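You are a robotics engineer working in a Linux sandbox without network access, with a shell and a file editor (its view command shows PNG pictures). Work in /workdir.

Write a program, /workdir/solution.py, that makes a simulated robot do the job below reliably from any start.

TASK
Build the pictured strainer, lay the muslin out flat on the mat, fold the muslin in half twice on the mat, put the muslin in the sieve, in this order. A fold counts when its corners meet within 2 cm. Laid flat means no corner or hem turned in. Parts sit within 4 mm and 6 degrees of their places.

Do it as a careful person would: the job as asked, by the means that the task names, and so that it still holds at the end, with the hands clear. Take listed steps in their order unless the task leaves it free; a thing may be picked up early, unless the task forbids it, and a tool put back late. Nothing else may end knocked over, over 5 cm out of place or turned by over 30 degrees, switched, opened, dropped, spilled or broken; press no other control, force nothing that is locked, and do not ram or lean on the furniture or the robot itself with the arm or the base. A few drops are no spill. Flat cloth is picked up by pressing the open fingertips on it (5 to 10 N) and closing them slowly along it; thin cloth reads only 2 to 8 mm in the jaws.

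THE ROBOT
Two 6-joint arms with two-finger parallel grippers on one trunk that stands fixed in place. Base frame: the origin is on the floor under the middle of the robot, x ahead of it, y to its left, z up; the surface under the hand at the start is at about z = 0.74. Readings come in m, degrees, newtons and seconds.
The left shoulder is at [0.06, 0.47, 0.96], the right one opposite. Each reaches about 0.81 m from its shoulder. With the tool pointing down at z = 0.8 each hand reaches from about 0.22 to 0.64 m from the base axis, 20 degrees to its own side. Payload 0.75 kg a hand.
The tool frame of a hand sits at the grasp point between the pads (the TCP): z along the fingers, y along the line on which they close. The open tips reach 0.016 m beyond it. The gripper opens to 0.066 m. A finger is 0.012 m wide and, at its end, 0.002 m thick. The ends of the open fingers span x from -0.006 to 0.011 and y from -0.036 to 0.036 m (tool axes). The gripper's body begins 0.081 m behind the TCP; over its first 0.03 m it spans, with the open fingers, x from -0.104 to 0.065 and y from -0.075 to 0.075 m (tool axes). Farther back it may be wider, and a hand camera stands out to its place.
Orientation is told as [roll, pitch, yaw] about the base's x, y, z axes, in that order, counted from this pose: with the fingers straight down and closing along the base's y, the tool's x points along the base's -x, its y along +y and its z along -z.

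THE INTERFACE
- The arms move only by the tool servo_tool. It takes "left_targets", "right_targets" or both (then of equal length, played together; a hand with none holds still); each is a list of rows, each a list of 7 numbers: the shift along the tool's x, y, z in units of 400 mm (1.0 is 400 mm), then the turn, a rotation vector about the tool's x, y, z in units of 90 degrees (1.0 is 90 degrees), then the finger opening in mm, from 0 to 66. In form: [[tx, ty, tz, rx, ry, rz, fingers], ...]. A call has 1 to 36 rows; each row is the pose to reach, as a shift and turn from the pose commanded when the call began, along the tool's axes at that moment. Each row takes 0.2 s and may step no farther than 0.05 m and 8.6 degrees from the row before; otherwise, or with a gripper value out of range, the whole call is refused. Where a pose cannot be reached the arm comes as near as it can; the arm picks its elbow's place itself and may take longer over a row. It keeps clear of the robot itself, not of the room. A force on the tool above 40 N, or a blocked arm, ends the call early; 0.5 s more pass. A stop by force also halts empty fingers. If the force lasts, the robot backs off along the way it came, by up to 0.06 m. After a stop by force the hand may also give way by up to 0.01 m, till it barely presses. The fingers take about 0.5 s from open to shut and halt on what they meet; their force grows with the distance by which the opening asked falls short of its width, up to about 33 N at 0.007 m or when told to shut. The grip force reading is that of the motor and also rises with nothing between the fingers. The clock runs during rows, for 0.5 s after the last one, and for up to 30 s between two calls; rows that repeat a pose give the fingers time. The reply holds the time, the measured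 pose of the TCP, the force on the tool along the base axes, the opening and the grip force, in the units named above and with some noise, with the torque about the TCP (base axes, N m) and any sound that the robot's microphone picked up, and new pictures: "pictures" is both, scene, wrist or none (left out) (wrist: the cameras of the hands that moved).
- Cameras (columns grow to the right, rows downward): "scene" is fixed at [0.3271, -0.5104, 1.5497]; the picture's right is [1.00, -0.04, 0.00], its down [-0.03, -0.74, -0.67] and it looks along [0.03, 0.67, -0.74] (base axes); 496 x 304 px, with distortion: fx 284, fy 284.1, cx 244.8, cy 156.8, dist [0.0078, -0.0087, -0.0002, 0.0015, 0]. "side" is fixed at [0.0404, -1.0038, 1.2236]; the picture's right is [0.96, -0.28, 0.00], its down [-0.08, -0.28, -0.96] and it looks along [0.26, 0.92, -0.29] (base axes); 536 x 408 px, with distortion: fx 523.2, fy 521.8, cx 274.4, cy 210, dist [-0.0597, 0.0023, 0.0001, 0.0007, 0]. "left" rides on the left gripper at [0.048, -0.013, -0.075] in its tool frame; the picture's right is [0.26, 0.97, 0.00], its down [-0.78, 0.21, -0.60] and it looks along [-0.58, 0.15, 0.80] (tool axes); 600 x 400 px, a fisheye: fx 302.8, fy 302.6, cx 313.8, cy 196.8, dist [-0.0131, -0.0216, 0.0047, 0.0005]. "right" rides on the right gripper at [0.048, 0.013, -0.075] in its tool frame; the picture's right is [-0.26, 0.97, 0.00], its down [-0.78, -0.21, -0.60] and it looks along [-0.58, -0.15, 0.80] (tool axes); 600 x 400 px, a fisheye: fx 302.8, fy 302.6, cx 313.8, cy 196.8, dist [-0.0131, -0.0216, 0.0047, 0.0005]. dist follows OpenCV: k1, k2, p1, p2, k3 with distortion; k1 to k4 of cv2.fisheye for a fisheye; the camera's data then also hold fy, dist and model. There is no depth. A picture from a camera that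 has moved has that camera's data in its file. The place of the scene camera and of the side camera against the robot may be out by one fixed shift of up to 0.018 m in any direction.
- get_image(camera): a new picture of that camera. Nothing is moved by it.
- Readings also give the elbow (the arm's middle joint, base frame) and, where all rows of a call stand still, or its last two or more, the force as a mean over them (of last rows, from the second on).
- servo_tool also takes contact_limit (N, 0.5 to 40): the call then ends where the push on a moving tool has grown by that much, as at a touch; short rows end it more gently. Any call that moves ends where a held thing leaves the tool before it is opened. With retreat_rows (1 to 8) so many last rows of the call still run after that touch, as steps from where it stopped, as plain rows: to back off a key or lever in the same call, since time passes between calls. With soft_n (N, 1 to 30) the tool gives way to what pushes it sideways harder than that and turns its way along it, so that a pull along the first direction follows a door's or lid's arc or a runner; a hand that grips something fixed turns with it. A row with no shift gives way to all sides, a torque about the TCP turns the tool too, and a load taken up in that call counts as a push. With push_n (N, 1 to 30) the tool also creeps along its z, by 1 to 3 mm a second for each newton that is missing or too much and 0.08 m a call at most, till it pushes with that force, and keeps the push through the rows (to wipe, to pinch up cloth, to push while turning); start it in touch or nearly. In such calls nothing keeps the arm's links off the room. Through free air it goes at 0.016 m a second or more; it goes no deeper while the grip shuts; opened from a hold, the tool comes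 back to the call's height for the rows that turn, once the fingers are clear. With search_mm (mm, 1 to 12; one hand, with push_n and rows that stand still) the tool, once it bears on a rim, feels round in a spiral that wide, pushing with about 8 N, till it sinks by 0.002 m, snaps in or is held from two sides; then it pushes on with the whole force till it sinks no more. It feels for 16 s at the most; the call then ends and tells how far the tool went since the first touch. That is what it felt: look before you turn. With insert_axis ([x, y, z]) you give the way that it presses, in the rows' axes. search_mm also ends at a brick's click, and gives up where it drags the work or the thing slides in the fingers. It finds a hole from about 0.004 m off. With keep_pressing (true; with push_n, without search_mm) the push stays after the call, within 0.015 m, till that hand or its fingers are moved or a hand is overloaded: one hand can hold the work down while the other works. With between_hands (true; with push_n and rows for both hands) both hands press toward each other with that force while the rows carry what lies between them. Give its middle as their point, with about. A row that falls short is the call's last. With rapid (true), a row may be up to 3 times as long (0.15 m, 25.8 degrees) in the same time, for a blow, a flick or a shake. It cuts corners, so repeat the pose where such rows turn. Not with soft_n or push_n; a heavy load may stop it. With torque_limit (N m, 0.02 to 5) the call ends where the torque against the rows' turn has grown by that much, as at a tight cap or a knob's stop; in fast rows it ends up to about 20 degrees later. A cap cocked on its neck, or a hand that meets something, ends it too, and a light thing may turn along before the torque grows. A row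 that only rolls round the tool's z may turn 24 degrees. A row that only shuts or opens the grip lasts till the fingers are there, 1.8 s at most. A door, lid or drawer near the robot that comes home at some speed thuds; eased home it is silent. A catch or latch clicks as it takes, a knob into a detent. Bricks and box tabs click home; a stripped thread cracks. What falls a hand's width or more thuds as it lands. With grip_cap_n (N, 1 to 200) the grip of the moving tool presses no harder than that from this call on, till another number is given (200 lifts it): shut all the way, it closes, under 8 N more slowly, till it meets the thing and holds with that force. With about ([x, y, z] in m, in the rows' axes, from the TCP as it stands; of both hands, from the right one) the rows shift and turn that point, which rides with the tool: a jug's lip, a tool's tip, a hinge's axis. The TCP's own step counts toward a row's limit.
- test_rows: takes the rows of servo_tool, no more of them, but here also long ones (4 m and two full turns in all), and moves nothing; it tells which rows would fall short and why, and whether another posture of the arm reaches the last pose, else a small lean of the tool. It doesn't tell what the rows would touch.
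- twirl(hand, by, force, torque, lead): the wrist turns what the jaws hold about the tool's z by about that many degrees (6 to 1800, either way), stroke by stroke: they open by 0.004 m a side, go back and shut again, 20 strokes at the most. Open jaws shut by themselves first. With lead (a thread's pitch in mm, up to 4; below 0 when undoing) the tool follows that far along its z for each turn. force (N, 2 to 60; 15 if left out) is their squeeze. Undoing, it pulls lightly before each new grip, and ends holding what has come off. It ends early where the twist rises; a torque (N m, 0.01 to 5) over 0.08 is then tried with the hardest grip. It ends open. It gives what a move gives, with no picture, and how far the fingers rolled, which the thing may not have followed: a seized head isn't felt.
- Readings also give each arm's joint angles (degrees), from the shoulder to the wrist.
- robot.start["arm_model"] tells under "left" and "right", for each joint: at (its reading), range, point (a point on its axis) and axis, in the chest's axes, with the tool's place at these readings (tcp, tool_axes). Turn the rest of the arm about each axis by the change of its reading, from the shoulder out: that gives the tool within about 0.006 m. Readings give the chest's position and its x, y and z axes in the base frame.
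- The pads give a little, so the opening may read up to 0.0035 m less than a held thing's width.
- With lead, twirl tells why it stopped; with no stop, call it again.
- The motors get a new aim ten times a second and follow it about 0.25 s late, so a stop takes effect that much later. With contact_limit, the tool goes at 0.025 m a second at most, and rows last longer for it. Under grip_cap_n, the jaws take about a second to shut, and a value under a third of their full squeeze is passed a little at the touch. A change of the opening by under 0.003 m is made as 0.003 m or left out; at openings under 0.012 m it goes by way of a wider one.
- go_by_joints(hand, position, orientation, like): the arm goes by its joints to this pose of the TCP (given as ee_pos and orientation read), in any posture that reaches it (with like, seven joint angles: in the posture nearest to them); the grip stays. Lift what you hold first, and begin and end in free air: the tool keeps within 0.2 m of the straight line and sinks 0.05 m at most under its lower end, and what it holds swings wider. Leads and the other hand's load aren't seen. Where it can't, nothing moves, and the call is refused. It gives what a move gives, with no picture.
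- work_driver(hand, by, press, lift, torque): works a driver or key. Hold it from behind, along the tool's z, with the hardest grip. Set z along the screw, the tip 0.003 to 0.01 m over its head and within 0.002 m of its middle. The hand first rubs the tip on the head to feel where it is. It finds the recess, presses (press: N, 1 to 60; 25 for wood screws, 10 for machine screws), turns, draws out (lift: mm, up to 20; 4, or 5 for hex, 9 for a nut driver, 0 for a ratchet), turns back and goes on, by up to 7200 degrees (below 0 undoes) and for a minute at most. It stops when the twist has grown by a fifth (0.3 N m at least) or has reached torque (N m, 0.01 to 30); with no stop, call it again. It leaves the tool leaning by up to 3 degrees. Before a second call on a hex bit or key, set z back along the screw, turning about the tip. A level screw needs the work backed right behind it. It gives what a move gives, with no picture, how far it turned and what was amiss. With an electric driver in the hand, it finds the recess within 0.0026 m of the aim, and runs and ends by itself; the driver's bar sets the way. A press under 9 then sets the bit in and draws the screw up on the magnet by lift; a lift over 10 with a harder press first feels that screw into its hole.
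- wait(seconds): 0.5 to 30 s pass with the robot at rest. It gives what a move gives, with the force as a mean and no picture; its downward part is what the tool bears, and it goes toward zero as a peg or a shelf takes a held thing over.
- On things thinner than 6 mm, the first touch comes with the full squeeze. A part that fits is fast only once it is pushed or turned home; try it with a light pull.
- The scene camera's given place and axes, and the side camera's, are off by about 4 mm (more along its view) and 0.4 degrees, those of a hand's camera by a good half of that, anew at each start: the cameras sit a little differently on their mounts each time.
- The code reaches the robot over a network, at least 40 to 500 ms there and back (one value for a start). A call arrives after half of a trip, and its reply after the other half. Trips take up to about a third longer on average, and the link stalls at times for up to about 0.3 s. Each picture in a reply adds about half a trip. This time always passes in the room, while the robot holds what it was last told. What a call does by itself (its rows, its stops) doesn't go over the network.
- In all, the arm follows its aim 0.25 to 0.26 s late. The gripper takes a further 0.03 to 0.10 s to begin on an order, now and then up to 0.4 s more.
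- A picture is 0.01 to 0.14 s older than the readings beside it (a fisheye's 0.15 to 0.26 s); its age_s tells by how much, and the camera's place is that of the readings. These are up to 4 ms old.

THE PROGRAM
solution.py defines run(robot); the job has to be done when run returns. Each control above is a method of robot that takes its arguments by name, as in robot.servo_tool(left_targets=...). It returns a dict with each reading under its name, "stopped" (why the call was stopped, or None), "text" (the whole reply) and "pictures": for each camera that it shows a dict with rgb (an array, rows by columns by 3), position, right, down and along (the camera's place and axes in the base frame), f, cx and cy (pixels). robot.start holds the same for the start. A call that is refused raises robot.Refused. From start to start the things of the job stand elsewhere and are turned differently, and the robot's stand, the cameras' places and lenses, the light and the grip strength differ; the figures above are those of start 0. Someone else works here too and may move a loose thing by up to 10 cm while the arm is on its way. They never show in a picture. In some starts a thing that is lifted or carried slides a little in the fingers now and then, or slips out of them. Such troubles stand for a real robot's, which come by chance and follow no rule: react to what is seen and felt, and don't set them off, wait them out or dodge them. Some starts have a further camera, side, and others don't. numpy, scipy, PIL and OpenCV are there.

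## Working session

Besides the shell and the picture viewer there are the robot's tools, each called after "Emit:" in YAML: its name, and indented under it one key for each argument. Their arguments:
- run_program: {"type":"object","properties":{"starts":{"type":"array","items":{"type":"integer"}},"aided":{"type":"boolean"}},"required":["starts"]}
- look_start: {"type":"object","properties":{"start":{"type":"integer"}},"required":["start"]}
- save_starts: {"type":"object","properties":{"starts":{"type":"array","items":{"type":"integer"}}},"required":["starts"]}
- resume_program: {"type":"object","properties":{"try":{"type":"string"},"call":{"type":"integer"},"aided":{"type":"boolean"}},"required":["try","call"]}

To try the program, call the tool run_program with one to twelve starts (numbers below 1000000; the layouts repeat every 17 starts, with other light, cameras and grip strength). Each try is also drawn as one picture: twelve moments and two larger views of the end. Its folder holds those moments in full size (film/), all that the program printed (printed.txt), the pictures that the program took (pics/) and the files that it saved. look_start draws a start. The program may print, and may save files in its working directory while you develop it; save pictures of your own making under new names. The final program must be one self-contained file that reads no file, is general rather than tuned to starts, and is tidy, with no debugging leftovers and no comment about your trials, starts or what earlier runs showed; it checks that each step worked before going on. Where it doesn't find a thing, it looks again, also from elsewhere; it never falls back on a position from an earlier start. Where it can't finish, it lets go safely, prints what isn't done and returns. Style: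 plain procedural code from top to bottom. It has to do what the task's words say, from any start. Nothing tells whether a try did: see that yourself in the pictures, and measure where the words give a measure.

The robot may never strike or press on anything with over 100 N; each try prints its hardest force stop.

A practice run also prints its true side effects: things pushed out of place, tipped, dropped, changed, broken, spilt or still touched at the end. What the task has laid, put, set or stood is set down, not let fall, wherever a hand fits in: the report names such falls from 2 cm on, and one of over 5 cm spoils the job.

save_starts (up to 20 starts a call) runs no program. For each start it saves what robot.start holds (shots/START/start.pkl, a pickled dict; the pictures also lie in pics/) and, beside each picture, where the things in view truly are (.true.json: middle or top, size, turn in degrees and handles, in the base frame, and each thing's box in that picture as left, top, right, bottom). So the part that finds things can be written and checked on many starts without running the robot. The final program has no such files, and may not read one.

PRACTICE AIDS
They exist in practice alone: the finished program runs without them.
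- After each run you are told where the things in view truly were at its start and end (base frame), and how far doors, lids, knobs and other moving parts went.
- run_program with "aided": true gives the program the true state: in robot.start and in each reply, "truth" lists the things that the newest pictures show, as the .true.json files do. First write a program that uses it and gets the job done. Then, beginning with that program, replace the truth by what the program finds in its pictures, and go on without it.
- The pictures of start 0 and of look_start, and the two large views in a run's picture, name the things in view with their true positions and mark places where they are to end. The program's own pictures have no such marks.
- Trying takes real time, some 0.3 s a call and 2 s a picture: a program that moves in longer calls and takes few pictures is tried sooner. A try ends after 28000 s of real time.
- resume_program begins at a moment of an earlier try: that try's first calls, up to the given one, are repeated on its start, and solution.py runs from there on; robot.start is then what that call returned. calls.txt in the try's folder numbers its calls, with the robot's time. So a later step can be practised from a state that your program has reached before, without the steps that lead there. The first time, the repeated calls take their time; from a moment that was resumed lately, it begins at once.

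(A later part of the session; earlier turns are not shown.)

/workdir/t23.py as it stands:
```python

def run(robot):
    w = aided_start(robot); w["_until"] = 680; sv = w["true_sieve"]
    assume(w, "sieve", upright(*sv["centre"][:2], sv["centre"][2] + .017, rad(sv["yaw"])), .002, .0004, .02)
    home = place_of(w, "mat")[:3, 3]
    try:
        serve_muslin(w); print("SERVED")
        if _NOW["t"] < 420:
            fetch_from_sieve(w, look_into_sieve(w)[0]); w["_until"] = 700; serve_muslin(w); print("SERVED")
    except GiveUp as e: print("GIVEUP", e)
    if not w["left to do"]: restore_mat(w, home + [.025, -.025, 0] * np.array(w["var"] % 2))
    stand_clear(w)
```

```bash
cd /workdir && cat src/60_cloth.py src/63_pinch.py src/65_handle.py
```

```text
# ---------------------------------------------------------------- seeing the muslin

SIDE = 0.24


def cloth_cells(w, view):
    """Which cells show muslin in this view, and which can be judged at all."""
    colour, seen = overhead(without_surroundings(w, view), MAT_TOP + 0.001)
    mat = place_of(w, "mat")
    on_mat, off_mat = covered(mat, MAT_HALF - 0.005, MAT_HALF - 0.005), ~covered(mat, MAT_HALF + 0.005, MAT_HALF + 0.005)
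    red, blueness = colour[..., 0], colour[..., 2] - colour[..., 0]
    if (seen & off_mat).sum() < 200:
        blue, table_red = 60.0, 180.0
    else:
        blue = np.percentile(blueness[seen & off_mat], 65)
        table_red = np.median(red[seen & off_mat & (blueness > 0.6 * blue)])
    dark = table_red / 1.36
    if (seen & on_mat).sum() > 2000:
        dark = min(np.percentile(red[seen & on_mat], 15) * 1.05, dark * 1.15)
    white = np.percentile(red[seen], 99.5) if seen.any() else 255.0
    pale = blueness < 0.42 * blue
    bright = red > dark + max(0.4 * (white - dark), 0.2 * dark)
    cloth = np.where(on_mat, bright, pale & np.where(off_mat, red > 0.6 * dark, bright))
    arm = cv2.dilate((red < 0.6 * dark).astype(np.uint8), disc(2)) > 0
    beside = MAP_XY[..., 1] < w["cloth_limit"]
    return cloth, seen & ~arm & beside & (on_mat | (table_red < 232) & (MAP_XY[..., 0] > TABLE_EDGE))


def find_cloth(w, views):
    """The muslin's outline as all these views agree on it, or None."""
    votes = [cloth_cells(w, view) for view in views]
    judged = np.any([seen for _, seen in votes], 0)
    mask = tidy(np.all([cloth | ~seen for cloth, seen in votes], 0) & judged)
    for area, points in patches(mask):
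        cells = tuple(np.round((points - MAP_START) / CELL).astype(int).T)
        cut = cv2.dilate(np.pad(~judged, 1, constant_values=True).astype(np.uint8), disc(3))[1:-1, 1:-1][cells] > 0
        if 0.08 < area / SIDE ** 2 < 1.25 and cut.mean() < 0.45 and np.ptp(points, axis=0).max() < 1.6 * SIDE:
            return {"outline": evenly(points), "share": area / SIDE ** 2, "cut": points[cut],
                    "middle": np.r_[middle_of(points), MAT_TOP]}
    return None


def middle_of(points):
    moments = cv2.moments(points.astype(np.float32))
    return np.array([moments["m10"], moments["m01"]]) / moments["m00"]


def evenly(points, step=0.002):
    """A closed outline, smoothed and cut into equal steps."""
    points = sum(np.roll(points, k, 0) for k in (-1, 0, 1)) / 3
    closed = np.vstack([points, points[:1]])
    length = np.r_[0, np.cumsum(np.linalg.norm(np.diff(closed, axis=0), axis=1))]
    return np.stack([np.interp(np.arange(0, length[-1], step), length, closed[:, k]) for k in (0, 1)], 1)


def fit_line(points):
    """A point on the best line, its direction along the points' order, and their scatter about it."""
    middle = points.mean(0)
    _, sizes, axes = np.linalg.svd(points - middle, full_matrices=False)
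    return middle, axes[0] * np.sign(axes[0] @ (points[-1] - points[0])), sizes[1] / np.sqrt(len(points))


def cross2(a, b):
    return a[..., 0] * b[..., 1] - a[..., 1] * b[..., 0]


def jutting_points(cloth):
    """The places where the outline juts out, each with the way into the cloth and how much it is like a true corner."""
    outline, found = cloth["outline"], []
    before, after = unit(outline - np.roll(outline, 9, 0)), unit(np.roll(outline, -9, 0) - outline)
    turn = np.arctan2(cross2(before, after), (before * after).sum(1))
    for k in np.flatnonzero((turn > 0.45) & (turn >= np.max([np.roll(turn, k) for k in range(-9, 10)], 0))):
        if len(cloth["cut"]) and np.linalg.norm(cloth["cut"] - outline[k], axis=1).min() < 0.008:
            continue
        _, first, rough_first = fit_line(np.roll(outline, -k, 0)[-20:-2])
        _, second, rough_second = fit_line(np.roll(outline, -k, 0)[3:21])
        angle = np.arctan2(cross2(first, second), first @ second)
        likeness = np.exp(-((angle - np.pi / 2) / 0.4) ** 2 - (max(rough_first, rough_second) / 0.003) ** 2
                          - (max(angle - turn[k], 0) / 0.5) ** 2)
        found.append({"point": np.r_[outline[k], MAT_TOP], "inward": bearing(after[k] - before[k] + second - first),
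                      "turn": turn[k], "likeness": likeness, "index": k})
    return found


def four_sides(cloth):
    """The corners of the four-sided figure that fits the outline best, counter-clockwise, and the outline's worst miss."""
    outline = cloth["outline"]
    corners = cv2.boxPoints(cv2.minAreaRect(outline.astype(np.float32))).astype(float)
    corners = corners if cross2(corners[1] - corners[0], corners[2] - corners[1]) > 0 else corners[::-1]
    for _ in range(2):
        sides = np.roll(corners, -1, 0) - corners
        depth = cross2(unit(sides), outline[:, None] - corners)
        along = ((outline[:, None] - corners) * sides).sum(2) / (sides ** 2).sum(1)
        lines = []
        for k in range(4):
            own = (np.abs(depth).argmin(1) == k) & (np.abs(along[:, k] - 0.5) < 0.4)
            if own.sum() < 8:
                return corners, 1.0
            lines.append(fit_line(outline[own][np.argsort(along[own, k])])[:2])
        corners = np.array([a + u * cross2(b - a, v) / cross2(u, v) for (a, u), (b, v) in zip(lines[-1:] + lines, lines)])
    depth = cross2(unit(np.roll(corners, -1, 0) - corners), outline[:, None] - corners)
    missing = np.linalg.norm(outline[:, None] - corners, axis=2).min(0)
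    return corners, max(np.abs(depth.min(1)).max(), 0.7 * missing.max())


def corner_gaps(cloth):
    """The corners of the whole square that fits the outline best, and how far the outline falls short of each."""
    corners = four_sides(cloth)[0]
    spokes = ((corners - corners.mean(0)) @ [1, 1j] * (-1j) ** np.arange(4)).sum()
    ideal = (SIDE + 0.002) / np.sqrt(2) * spokes / abs(spokes) * 1j ** np.arange(4)
    ideal = np.c_[corners.mean(0) + np.c_[ideal.real, ideal.imag], np.full(4, MAT_TOP)]
    return ideal, np.array([max(-depth_in(cloth, corner), 0.0) for corner in ideal])


def side_lengths(corners):
    return np.linalg.norm(np.roll(corners, -1, 0) - corners, axis=1)


def depth_in(cloth, point):
    """How far a point lies inside the muslin's outline."""
    return cv2.pointPolygonTest(1000 * cloth["outline"].astype(np.float32), (1000 * point[0], 1000 * point[1]), True) / 1000


def on_mat_by(w, point):
    """How far a point lies inside the mat's edge."""
    return MAT_HALF - np.abs(apply(inv(place_of(w, "mat")), [point[0], point[1], MAT_TOP])[:2]).max()


def corners_of(cloth):
    return np.c_[four_sides(cloth)[0], np.full(4, MAT_TOP)]


def bluntness(cloth):
    """How far the outline falls short of each corner of its own four-sided figure."""
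    return np.array([max(-depth_in(cloth, corner), 0.0) for corner in corners_of(cloth)])


def lies_flat(cloth, leeway):
    """Whether the outline is the muslin's whole square, with no corner blunter than `leeway`."""
    return (cloth["share"] > 0.995 and side_lengths(corners_of(cloth)).min() > SIDE - 0.007
            and corner_gaps(cloth)[1].max() < leeway + 0.004 and bluntness(cloth).max() < leeway)


def has_folds(cloth, count):
    """Whether the outline is that of the muslin folded in half once, or twice."""
    corners, miss = four_sides(cloth)
    over = np.sort(side_lengths(corners)) - (SIDE / 2, SIDE / 2, SIDE / count, SIDE / count)
    return miss < 0.015 and over.min() > -0.016 and over.max() < 0.021


def look_at_cloth(w, target):
    """Find the muslin near the target, with both cameras if both hands reach there."""
    views, mat_seen = [], on_mat_by(w, target) < 0
    loosen(w, "mat", 0.004, 0.025)
    for turn, distance in ((1.75, 0.42), (0.2, 0.38), (-1.0, 0.38)):
        poses = {hand: watch_pose(w, hand, target, -SIDES[hand] * turn, distance, 0.42 if turn > 1 else 0.0) for hand in HANDS}
        if turn < 1 or target[1] < -0.15 or poses["left"] is None:
            poses["left"] = park(w, "left")
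        if poses["right"] is None:
            poses["right"] = park(w, "right")
        new = watch(w, poses)
        views += new
        mat_seen = any([observe(w, view, "mat", mat_shape) for view in new]) or mat_seen
        if not mat_seen and len(views) > 1:
            mat_seen = locate(w, "mat", views, MAT_TOP, 0.0004)
        cloth = find_cloth(w, views)
        if cloth is not None and len(cloth["cut"]) < 8:
            break
        if cloth is not None:
            target = cloth["middle"]
    return cloth


def search_cloth(w):
    """Find the muslin: on the mat or where the hands last left it, else anywhere on the free part of the table."""
    mat = place_of(w, "mat")[:3, 3]
    beside = [np.r_[x, y, MAT_TOP] for x, y in ((0.52, -0.22), (0.34, -0.26), (0.46, -0.46), (0.6, 0.02))]
    first = [mat] if w["on_mat"] else []
    for target in first + beside + [mat]:
        cloth = look_at_cloth(w, target)
        if cloth is not None:
            w["on_mat"] = on_mat_by(w, cloth["middle"]) > -0.04
            print("seen", round(cloth["share"], 3), four_sides(cloth)[1], side_lengths(four_sides(cloth)[0]), "gaps", (corner_gaps(cloth)[1] * 1e3).round(), (bluntness(cloth) * 1e3).round(), len(cloth["cut"])); cloth_state(w, "seen")  # DEV
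            return cloth
    raise GiveUp("cannot find the muslin")


# ---------------------------------------------------------------- pinching the muslin
# A style tells where the outer and the inner finger start and where they meet, counted inward from the muslin's edge,
# and how much lower the outer one stands. A scoop sweeps the outer finger along the mat against the inner one, and
# takes all layers by a short tab; a ridge has both fingers on the cloth, and gathers its top layer alone.

SCOOP, RIDGE = (-0.007, 0.021, 0.021, 0.0016), (0.006, 0.048, 0.027, 0.0)
PINCH_PUSH, HEM_INSET = 7.0, 0.008


def level_pose(w, hand, spot, yaw, tilt):
    """The most upright pose with both fingertips on the spot, tipped by the rotation vector `tilt`, and its cost; or None."""
    for pitch in sorted(np.radians(np.arange(-50, 51, 5)), key=abs):
        T = raised(at_tip(rot(tilt) @ tool_axes(yaw, pitch), spot), 0.006 * abs(np.sin(pitch)))
        if fits(w, hand, T, 0.006) and fits(w, hand, raised(T, 0.04), 0.006):
            return (pitch / 0.6) ** 2 + 0.1 * wrap(yaw - outward(w, hand, spot)) ** 2, T
    return None


def grasps_at(w, hand, edge, way, style):
    """The ways for a hand to pinch in this style from the edge point inward along `way`: its poses open and shut."""
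    outer, inner, meet, lower = style
    spot = edge + (outer + inner) / 2 * way
    spot[2] = (MAT_TOP if on_mat_by(w, edge + inner * way) > 0 else TABLE) + 0.001
    level = (on_mat_by(w, edge + outer * way) > 0) == (spot[2] > MAT_TOP)
    tilt = np.cross(way, UP) * lower / (inner - outer) * (1.0 if level else 0.4)
    return [{"hand": hand, "cost": cost + 0.5 * (lower > 0.002 and not level), "way": way, "style": style, "pose": T,
             "held": shifted(T, (meet - (outer + inner) / 2) * way)}
            for cost, T in filter(None, (level_pose(w, hand, spot, bearing(way) + flip, tilt) for flip in (-np.pi / 2, np.pi / 2)))]


def closing_pose(grasp, opening):
    """The pose at this opening. On several layers the tool tips as it closes, so that the outer finger stays on the mat."""
    T, lower = between(grasp["held"], grasp["pose"], opening / opening_for(grasp)), 1000 * grasp["style"][3]
    tilt = min(lower / max(opening, 1.0), 0.2) - lower / opening_for(grasp) if lower > 2 else 0.0
    return at_tip(rot(np.cross(grasp["way"], UP) * tilt) @ T[:3, :3], tip_of(T))


def on_one_level(w, edge, way, style):
    """Whether the mat's edge leaves the fingers free to close in this style."""
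    outer, inner = (on_mat_by(w, edge + far * way) for far in style[:2])
    return max(outer, inner) < -0.006 or inner > 0.006 and outer > (0.001 if style[0] > 0 else -0.016)


def edge_grasps(w, hand, cloth, point, way, style):
    """The ways for a hand to pinch the muslin's edge near a point, closing along `way`."""
    for aside in sorted(np.arange(-0.024, 0.025, 0.002), key=abs):
        track = [point + aside * np.cross(UP, way) + far * way for far in np.arange(-0.01, 0.02, 0.001)]
        edge = next((spot for spot in track if depth_in(cloth, spot) > 0.0005), None)
        if edge is None or depth_in(cloth, edge + style[1] * way) < HEM_INSET:
            continue
        for extra, own in enumerate([style] + [(*np.add(RIDGE[:3], deeper), 0.0) for deeper in np.arange(0.0, 0.035, 0.006)]):
            if on_one_level(w, edge, way, own):
                return [dict(grasp, cost=grasp["cost"] + 20 * abs(aside) + 0.6 * extra + (extra > 0))
                        for grasp in grasps_at(w, hand, edge, way, own)]
        break
    return []


def widened(grasp):
    """The grasp to try where this one came up empty."""
    outer, inner, meet, lower = grasp["style"]
    more = min(0.012 if outer < 0 else 0.016, 0.065 - (inner - outer))
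    out, along = (0.15 * more, 0.85 * more) if outer < 0 else (more / 2, 0.0)
    style, way = (outer - out, inner + more - out, meet + along, lower), grasp["way"]
    axes = rot(np.cross(way, UP) * (lower / (inner - outer + more) - lower / (inner - outer))) @ grasp["pose"][:3, :3]
    return dict(grasp, style=style, pose=at_tip(axes, tip_of(grasp["pose"]) + (more / 2 - out) * way),
                held=at_tip(axes, tip_of(grasp["held"]) + along * way))


def opening_for(grasp):
    return 1000 * (grasp["style"][1] - grasp["style"][0])


def holds_cloth(w, hand):
    return w[hand]["opening"] > 0.0008


def close_on_cloth(w, grasps):
    """Press the open fingertips down, close them slowly, and lift a little."""
    touch_down(w, {hand: grasp["pose"] for hand, grasp in grasps.items()})
    press(w, PINCH_PUSH, {hand: [opening_for(grasp)] for hand, grasp in grasps.items()})
    for h, g in grasps.items(): print('pressed', h, g["style"], miss_of(w, h, g["pose"], TIP) * 1e3, w[h]['force'], np.degrees(split_turn(w[h], g["pose"])).round())  # DEV
    goals, grips = {}, {}
    for hand, grasp in grasps.items():
        grips[hand] = [*np.linspace(opening_for(grasp), 13.0, 6), 0.0, 0.0, 0.0]
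        sunk = miss_of(w, hand, grasp["pose"], TIP)[2]
        goals[hand] = [raised(closing_pose(grasp, grip), sunk) for grip in grips[hand][1:7]]
    if not move_hands(w, goals, step=0.012, grip=grips, forces=dict.fromkeys(grasps, -PINCH_PUSH * UP)):
        press(w, PINCH_PUSH, dict.fromkeys(grasps, [0.0] * 2))
    for h, g in grasps.items(): print('shut', h, w[h]['opening'], miss_of(w, h, g["held"], TIP) * 1e3, w[h]['force'])  # DEV
    for _ in range(3):
        if move_hands(w, {hand: [raised(grasp["held"], 0.025)] for hand, grasp in grasps.items()}, step=0.012, grip=0.0):
            break
    print('lifted', [w[h]['opening'] for h in grasps])  # DEV
    regain_aims(w, grasps)


def in_turns(w, tasks):
    """Deal out tasks, each a dict with its hand and pose: two at a time where there is room for both hands."""
< truncated lines 289-316 >
...ms()}) > 0:
        grasps.update(empty)
        move_hands(w, {hand: [raised(grasp["pose"], 0.016)] for hand, grasp in empty.items()},
                   grip={hand: [opening_for(grasp)] for hand, grasp in empty.items()})
        close_on_cloth(w, empty)
    if all(holds_cloth(w, hand) for hand in grasps):
        return True
    w["missed_at"] += [tip_of(grasp["held"]) for hand, grasp in grasps.items() if not holds_cloth(w, hand)]
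    move_hands(w, {hand: [raised(grasp["held"], 0.003)] for hand, grasp in grasps.items()}, step=0.012)
    let_go(w, {hand: -grasp["way"] for hand, grasp in grasps.items()})
    return False


def carry(w, routes, step):
    """Take the muslin along the routes; if it slips, go on with what is still held. Tell whether it all arrived."""
    if not move_hands(w, routes, step=step) and any(holds_cloth(w, hand) for hand in routes):
        regain_aims(w, routes)
        move_hands(w, {hand: route[-1:] for hand, route in routes.items()}, step=step)
    return all(holds_cloth(w, hand) for hand in routes)


def let_go(w, aways, stroke=0.03, force=0.0, poses=None, opening=16.0):
    """Open the fingers and stroke them off the muslin, each hand its own way, so that the tab it held lies down."""
    poses = poses or {hand: tool(w, hand) for hand in aways}
    w["let_go_at"] = np.mean([tip_of(T) for T in poses.values()], 0)
    set_grips(w, aways, min(opening, 16.0))
    ends = {}
    for hand, away in aways.items():
        steps = [shifted(poses[hand], share * stroke * away) for share in (1.0, 0.75, 0.5, 0.25, 0.0)]
        ends[hand] = next((T for T in steps if fits(w, hand, T, 0.002)), steps[-1])
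    for goals, options in (({hand: [T] for hand, T in ends.items()}, {"step": 0.008, "forces": dict.fromkeys(ends, -force * UP)}),
                           ({hand: [raised(T, 0.07)] for hand, T in ends.items()}, {})):
        for _ in range(3):
            if move_hands(w, goals, grip=opening, **options):
                break
        print("stroked", *[(h, miss_of(w, h, goals[h][0], TIP) * 1e3, w[h]["force"]) for h in goals]) if options else 0  # DEV


def hand_at(w, point):
    return "left" if point[1] > place_of(w, "mat")[1, 3] else "right"


def drag_task(w, point, shift, along):
    """The nearer hand's pose to draw this point by the shift, its fingers' broad side along `along`; or None."""
    for hand in sorted(HANDS, key=lambda hand: hand != hand_at(w, point)):
        way = outward(w, hand, point)
        for yaw in (way + wrap(bearing(along) - way, np.pi), way):
            T = hold_pose(w, hand, point + shift / 2, yaw, margin=0.015)
            if T is not None:
                return {"hand": hand, "pose": shifted(T, 0.002 * UP - shift / 2), "shift": shift}
    return None


def drag(w, drags, push=3.0):
    """Press the shut fingertips on each point and draw it along; a drag is given as to `drag_task`."""
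    for tasks in in_turns(w, filter(None, (drag_task(w, *own) for own in drags))):
        poses = {hand: task["pose"] for hand, task in tasks.items()}
        come_over(w, poses, dict.fromkeys(tasks, [0.0]))
        touch_down(w, poses)
        goals = {hand: [shifted(tool(w, hand), task["shift"])] for hand, task in tasks.items()}
        move_hands(w, goals, step=0.005, forces={hand: push * (0.7 * unit(task["shift"]) - UP) for hand, task in tasks.items()})
        for h in tasks: print("dragged", h, (tasks[h]["shift"] * 1e3).round(), (miss_of(w, h, goals[h][0], TIP) * 1e3).round(1), w[h]["force"][2])  # DEV
        rise(w, tasks, 0.04)
        cloth_state(w, "dragged")  # DEV


# ---------------------------------------------------------------- laying the muslin out

IRON = 2.5
DEEP_RIDGE = (0.028, 0.066, 0.047, 0.0)


def is_near(jut, points):
    return float(any(np.linalg.norm((jut["point"] - point)[:2]) < 0.05 for point in points))


def trail_route(w, hand, T):
    """Poses that lift the muslin from the pinch at T and trail it down across the mat, toward the hand's side; or None."""
    along, yaw = np.array([0.0, SIDES[hand], 0.0]), split_turn(w[hand], T)[2]
    for nearer in np.arange(0.0, 0.1, 0.015):
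        middle = place_of(w, "mat")[:3, 3] + [-0.6 * nearer, -0.025, 0.0]
        points = [tip_of(T) + UP * 0.25, middle + (nearer - 0.13) * along + UP * (0.35 - nearer),
                  middle + (nearer - 0.13) * along + UP * (0.27 - nearer), middle + 0.09 * along + UP * 0.05,
                  middle + 0.12 * along + UP * 0.006]
        route = [hold_pose(w, hand, point, yaw) for point in points]
        if all(step is not None for step in route):
            return route
    return None


def trail_out(w, grasp, route):
    """Pinch the muslin with one hand, and take it along its trail route."""
    hand = grasp["hand"]
    if pinch(w, {hand: grasp}):
        carry(w, {hand: route}, 0.035)
        w.update(held_at=[], missed_at=[], on_mat=True, folded_twice=False)
        let_go(w, {hand: np.array([0.0, SIDES[hand], 0.0])})


def draw_out(w, cloth):
    """Lift the muslin by its loose corner if it is folded, else by the tip that hung lowest, and lay it out over the mat."""
    style, last = (DEEP_RIDGE, -20.0) if w["folded_twice"] else (SCOOP, 8.0)
    options = [(jut["turn"] + 2 * jut["likeness"] - 0.3 * (grasp["cost"] + skew ** 2) - is_near(jut, w["missed_at"])
                + last * np.linalg.norm(jut["point"] - w["let_go_at"]) * w["on_mat"] + w["chance"].uniform(0, 0.2), grasp)
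               for hand in HANDS for jut in jutting_points(cloth) for skew in (0.0, 0.5, -0.5)
               for grasp in edge_grasps(w, hand, cloth, jut["point"], heading(jut["inward"] + skew), style)]
    for _, grasp in sorted(options, key=lambda option: -option[0]):
        route = trail_route(w, grasp["hand"], grasp["held"])
        if route is not None:
            trail_out(w, grasp, route)
            return
    w["folded_twice"] = False


def lay_frame(w):
    """Where the muslin is to lie: on the mat, turned and shifted a little toward where the hands reach its corners best."""
    mat = place_of(w, "mat")
    yaw = wrap(yaw_of(mat), np.pi / 2)
    turn = np.clip(0.4 * yaw, -0.14, 0.14)
    return upright(*mat[:3, 3], yaw - turn) @ pose(p=[0.0, 0.1 * abs(turn) - 0.017, 0.0])


def lay_route(w, hand, plan, grasp, width, run_up=0.0):
    """A hand's poses from holding the muslin up, `width` from the other hand, to having trailed it down; or None."""
    inset = abs(cross2(plan["span"], tip_of(grasp["held"]) - plan["pair"][hand]["point"]))
    end = SIDE / 2 - min(inset, 0.025) if plan["hem"] else 0.07
    across = min(width / 2, 0.116) - (hand == "right") * width
    yaw = split_turn(w[hand], grasp["held"])[2] + plan["swing"]
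    route = [hold_pose(w, hand, apply(lay_frame(w), [plan["way"] * (end - behind), across, height]), yaw)
             for behind, height in ((0.27 + run_up, 0.27), (0.235 + run_up, 0.19), (0.065 + run_up / 2, 0.045), (0.0, 0.003))]
    if any(T is None or abs(split_turn(w[hand], T)[2] - yaw) > 1 for T in route):
        return None
    return route if not run_up or tip_of(route[0])[0] > TABLE_EDGE - 0.027 else None


def plan_spread(w, cloth, pair, hem):
    """How both hands pinch these two points and lay the muslin down, the same side up; or None."""
    span = pair["left"]["point"] - pair["right"]["point"]
    plan = {"pair": pair, "hem": hem, "span": unit(span), "swing": wrap(yaw_of(lay_frame(w)) + np.pi / 2 - bearing(span)),
            "way": np.sign(cross2(span, cloth["middle"] - pair["right"]["point"]))}
    options = {hand: [dict(grasp, cost=grasp["cost"] + 2 * (skew - 0.4) ** 2) for skew in (0.4, -0.4, 0.0, 0.8, 1.2, 1.57)
                      for grasp in edge_grasps(w, hand, cloth, pair[hand]["point"], -SIDES[hand] * heading(
                          bearing(span) - SIDES[hand] * plan["way"] * skew), pair[hand]["style"])] for hand in HANDS}
    tried = 0
    for both in sorted(((a, b) for a in options["left"] for b in options["right"]), key=lambda p: p[0]["cost"] + p[1]["cost"]):
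        grasps = dict(zip(HANDS, both))
        held = {hand: grasp["held"] for hand, grasp in grasps.items()}
        if any(grasp.get("useless") for grasp in both) or clearance(w, held) < 0.006:
            continue
        width = np.linalg.norm(tip_of(held["left"]) - tip_of(held["right"]))
        routes = {hand: lay_route(w, hand, plan, grasps[hand], width) for hand in HANDS}
        for hand in HANDS:
            grasps[hand]["useless"] = routes[hand] is None
        if all(routes.values()):
            routes = {hand: [raised(held[hand], 0.17)] + routes[hand] for hand in HANDS}
            if tightest(w, held, routes) > 0.003:
                return dict(plan, grasps=grasps, routes=routes, cost=both[0]["cost"] + both[1]["cost"] + 0.5 * plan["swing"] ** 2)
            tried += 1
            if tried > 4:
                break
    return None


def choose_spread(w, cloth):
    """The plan for the two points of the outline that are most like the ends of one hem, or None."""
    juts, outline, pairs = jutting_points(cloth), cloth["outline"], []
    for jut in juts:
        layered = 0.36 < cloth["share"] < 0.65 and len(w["held_at"]) and not is_near(jut, w["held_at"])
        jut["style"] = RIDGE if layered else SCOOP
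    for first in juts:
        for second in juts:
            span = second["point"] - first["point"]
            length, count = np.linalg.norm(span), (second["index"] - first["index"]) % len(outline)
            if length < 0.15 or count > len(outline) / 2:
                continue
            bulge = np.abs(cross2(unit(span), np.roll(outline, -first["index"], 0)[:count] - first["point"][:2])).max()
            hem = bulge < 0.018 and 0.19 < length < 0.262
            again = is_near(first, w["held_at"]) * is_near(second, w["held_at"])
            score = (first["likeness"] + second["likeness"] + 0.3 * (first["turn"] + second["turn"])
                     + 4 * length - 3 * (length > 0.27) + hem * (1 + 2 * max(first["likeness"], second["likeness"]))
                     - 4 * again - 0.7 * (is_near(first, w["missed_at"]) + is_near(second, w["missed_at"]))
                     + w["chance"].uniform(0, 0.2))
            if hem and cloth["share"] > 0.8:
                score += 3 * np.exp(-(min(length - SIDE, 0) / 0.012) ** 2)
                score += 3.4 * again * (cloth["share"] > 0.93 and not w["same_hem"])
            pairs += [(score, dict(zip(HANDS, pair)), hem) for pair in ((first, second), (second, first))
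                      if pair[0]["point"][1] - pair[1]["point"][1] > -0.06]
    best = None
    for score, pair, hem in sorted(pairs, key=lambda pair: -pair[0]):
        if best is not None and score < best["score"]:
            break
        plan = plan_spread(w, cloth, pair, hem)
        if plan is not None and (best is None or score - 0.3 * plan["cost"] > best["score"]):
            best = dict(plan, score=score - 0.3 * plan["cost"])
    return best


def hands_apart(w):
    return np.linalg.norm(tip_of(tool(w, "left")) - tip_of(tool(w, "right")))


def draw_taut(w, poses, step, most):
    """Move the hands apart from these poses until they lag, or are as far apart as the muslin allows."""
    along = tip_of(poses["left"]) - tip_of(poses["right"])
    for extra in np.arange(step, most - np.linalg.norm(along) + step / 2, step):
        move_hands(w, {hand: [shifted(poses[hand], SIDES[hand] * unit(along) * extra / 2)] for hand in HANDS}, step=0.012)
        lag = np.linalg.norm(along) + extra - hands_apart(w)
        print("stretch", round(hands_apart(w), 4), round(lag * 1e3, 1), w["left"]["opening"], w["right"]["opening"])  # DEV
        if lag > 0.007 or not all(holds_cloth(w, hand) for hand in HANDS):
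            break


def spread_out(w, cloth, plan):
    """Lift the muslin with both hands, draw it taut, and trail it down on the mat."""
    grasps, routes = plan["grasps"], plan["routes"]
    if not pinch(w, grasps):
        return
    held = carry(w, {hand: routes[hand][:2] for hand in HANDS}, 0.035)
    if held:
        draw_taut(w, {hand: routes[hand][1] for hand in HANDS}, 0.014 if plan["hem"] else 0.022,
                  SIDE - 0.008 if cloth["share"] > 0.75 else 1.15 * SIDE)
        plan["hem"] = hands_apart(w) < SIDE + 0.005 and (plan["hem"] or hands_apart(w) > 0.18)
        for run_up in (0.07, 0.05, 0.03, 0.0) if plan["hem"] else (0.0,):
            taut = {hand: lay_route(w, hand, plan, grasps[hand], hands_apart(w) - 0.004, run_up) for hand in HANDS}
            if all(taut.values()) and tightest(w, {hand: tool(w, hand) for hand in HANDS}, taut) > 0:
                routes = taut
                print("drag", run_up)  # DEV
                break
    cloth_state(w, "hanging")  # DEV
    held = carry(w, {hand: routes[hand][-4:] for hand in HANDS}, 0.024)
    cloth_state(w, "down")  # DEV
    w.update(same_hem=all(is_near(jut, w["held_at"]) for jut in plan["pair"].values()), missed_at=[],
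             held_at=[tip_of(tool(w, hand)) for hand in HANDS])
    let_go(w, {hand: -rot(UP * plan["swing"]) @ grasps[hand]["way"] for hand in HANDS}, 0.036, IRON * held,
           {hand: routes[hand][-1] for hand in HANDS})


def draw_corners_out(w, cloth):
    """Draw the corners that fall short of the whole square out to it."""
    corners, gaps = corner_gaps(cloth)
    drags = []
    for corner in corners[gaps > np.minimum(0.007, gaps.max() - 0.001)]:
        inward = unit(corners.mean(0) - corner)
        edge = np.r_[min(cloth["outline"], key=lambda point: np.linalg.norm(point - corner[:2])), MAT_TOP]
        drags.append((edge + 0.012 * inward, corner - edge - 0.006 * inward, inward))
    print("mend", [(d[0][:2].round(3), (d[1][:2] * 1e3).round()) for d in drags])  # DEV
    drag(w, drags)


def lay_anew(w, cloth, two_handed):
    """Lift the muslin and lay it down again: with both hands if that is wanted and they can take it, else with one."""
    in_reach = cloth["middle"][1] > place_of(w, "mat")[1, 3] - 0.2
    plan = choose_spread(w, cloth) if two_handed and in_reach and not w["folded_twice"] else None
    if plan: print("plan", round(plan["score"], 1), plan["hem"], plan["way"], round(plan["swing"], 1))  # DEV
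    if plan:
        spread_out(w, cloth, plan)
    else:
        draw_out(w, cloth)


def lay_flat(w):
    """Work on the muslin until it lies flat on the mat, and give its outline."""
    drawn, near_misses = False, 0
    for _ in range(40):
        cloth = search_cloth(w)
        corners, gaps = corner_gaps(cloth)
        on_mat = min(on_mat_by(w, corner) for corner in corners) > -0.01
        if on_mat and lies_flat(cloth, 0.0105 if near_misses < 3 else 0.0135):
            return cloth
        drawn = not drawn and on_mat and cloth["share"] > 0.985 and gaps.max() < 0.025
        if drawn:
            draw_corners_out(w, cloth)
            continue
        near_misses += cloth["share"] > 0.8
        lay_anew(w, cloth, cloth["share"] <= 0.8 or near_misses % 8 > 0)
    raise GiveUp("the muslin does not lie flat")
```

```bash
cd /workdir && (time timeout 280 python3 fake5.py 8 0) 2>&1 | tail -40
```

```text
[ 61 177.9] overhang right [ 9.  -0.1]
[ 67 194.1] overhang left [1.9 0.1]
[ 67 194.1] overhang right [ 1.8 -0.2]
[ 73 212.3] turn (-0.008, 0.027, 0.027, 0.0027) 0.6 -0.88 [0.6 0.8 0. ]
[ 91 262.9] overhang left [9.3 0.3]
[ 91 262.9] FOLDED
[ 92 267.8] carry (-0.008, 0.038, 0.038, 0.0042) 0.0 [-5. -0.  4.] [ 0. -0. 31.]
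[159 449.5] SIDE 1
[179 513.7] overhang left [9.3 0.5]
[179 513.7] overhang right [ 9.1 -0.1]
[185 529.9] overhang left [2.1 0.2]
[185 529.9] overhang right [ 2.  -0.2]
[191 548.1] turn (-0.008, 0.027, 0.027, 0.0027) 0.6 -0.88 [0.6 0.8 0. ]
[209 598.7] overhang left [ 9.6 -0.3]
[209 598.7] FOLDED
[210 603.6] carry (-0.008, 0.038, 0.038, 0.0042) 0.0 [-5. -0.  4.] [ 0. -0. 31.]
start 0
wall 20 cpu 20 [232 654.4] mat off [-0.6542  0.1731 -0.0961]
[ 42 117.0] SIDE 1
[ 62 179.2] overhang left [8.9 0.4]
[ 62 179.2] overhang right [8.8 0.1]
[ 68 194.2] overhang left [2.2 0.4]
[ 68 194.2] overhang right [ 2.2 -0.2]
[ 74 211.6] turn (-0.008, 0.027, 0.027, 0.0027) 0.6 -0.8 [0.6 0.8 0. ]
[ 92 261.6] overhang left [9.4 0.6]
[ 92 261.6] FOLDED
[ 93 266.5] carry (-0.008, 0.038, 0.038, 0.0042) 0.0 [-5. -0.  4.] [ 0. -0. 38.]
[160 449.0] SIDE 1
[180 511.2] overhang left [9.3 0.1]
[180 511.2] overhang right [9.3 0.1]
[186 526.2] overhang left [ 1.9 -0.4]
[186 526.2] overhang right [ 2.  -0.2]
[192 543.6] turn (-0.008, 0.027, 0.027, 0.0027) 0.6 -0.8 [0.6 0.8 0. ]
[210 593.8] overhang left [9.4 0.4]
[210 593.8] FOLDED
[211 598.7] carry (-0.008, 0.038, 0.038, 0.0042) 0.0 [-5. -0.  4.] [ 0. -0. 38.]

real	0m41.059s
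user	0m40.108s
sys	0m0.886s
```

```bash
cd /workdir && ./mk hooks.py t23.py && rm -rf src_042 && cp -r src src_042
```

```text
(no output)
```

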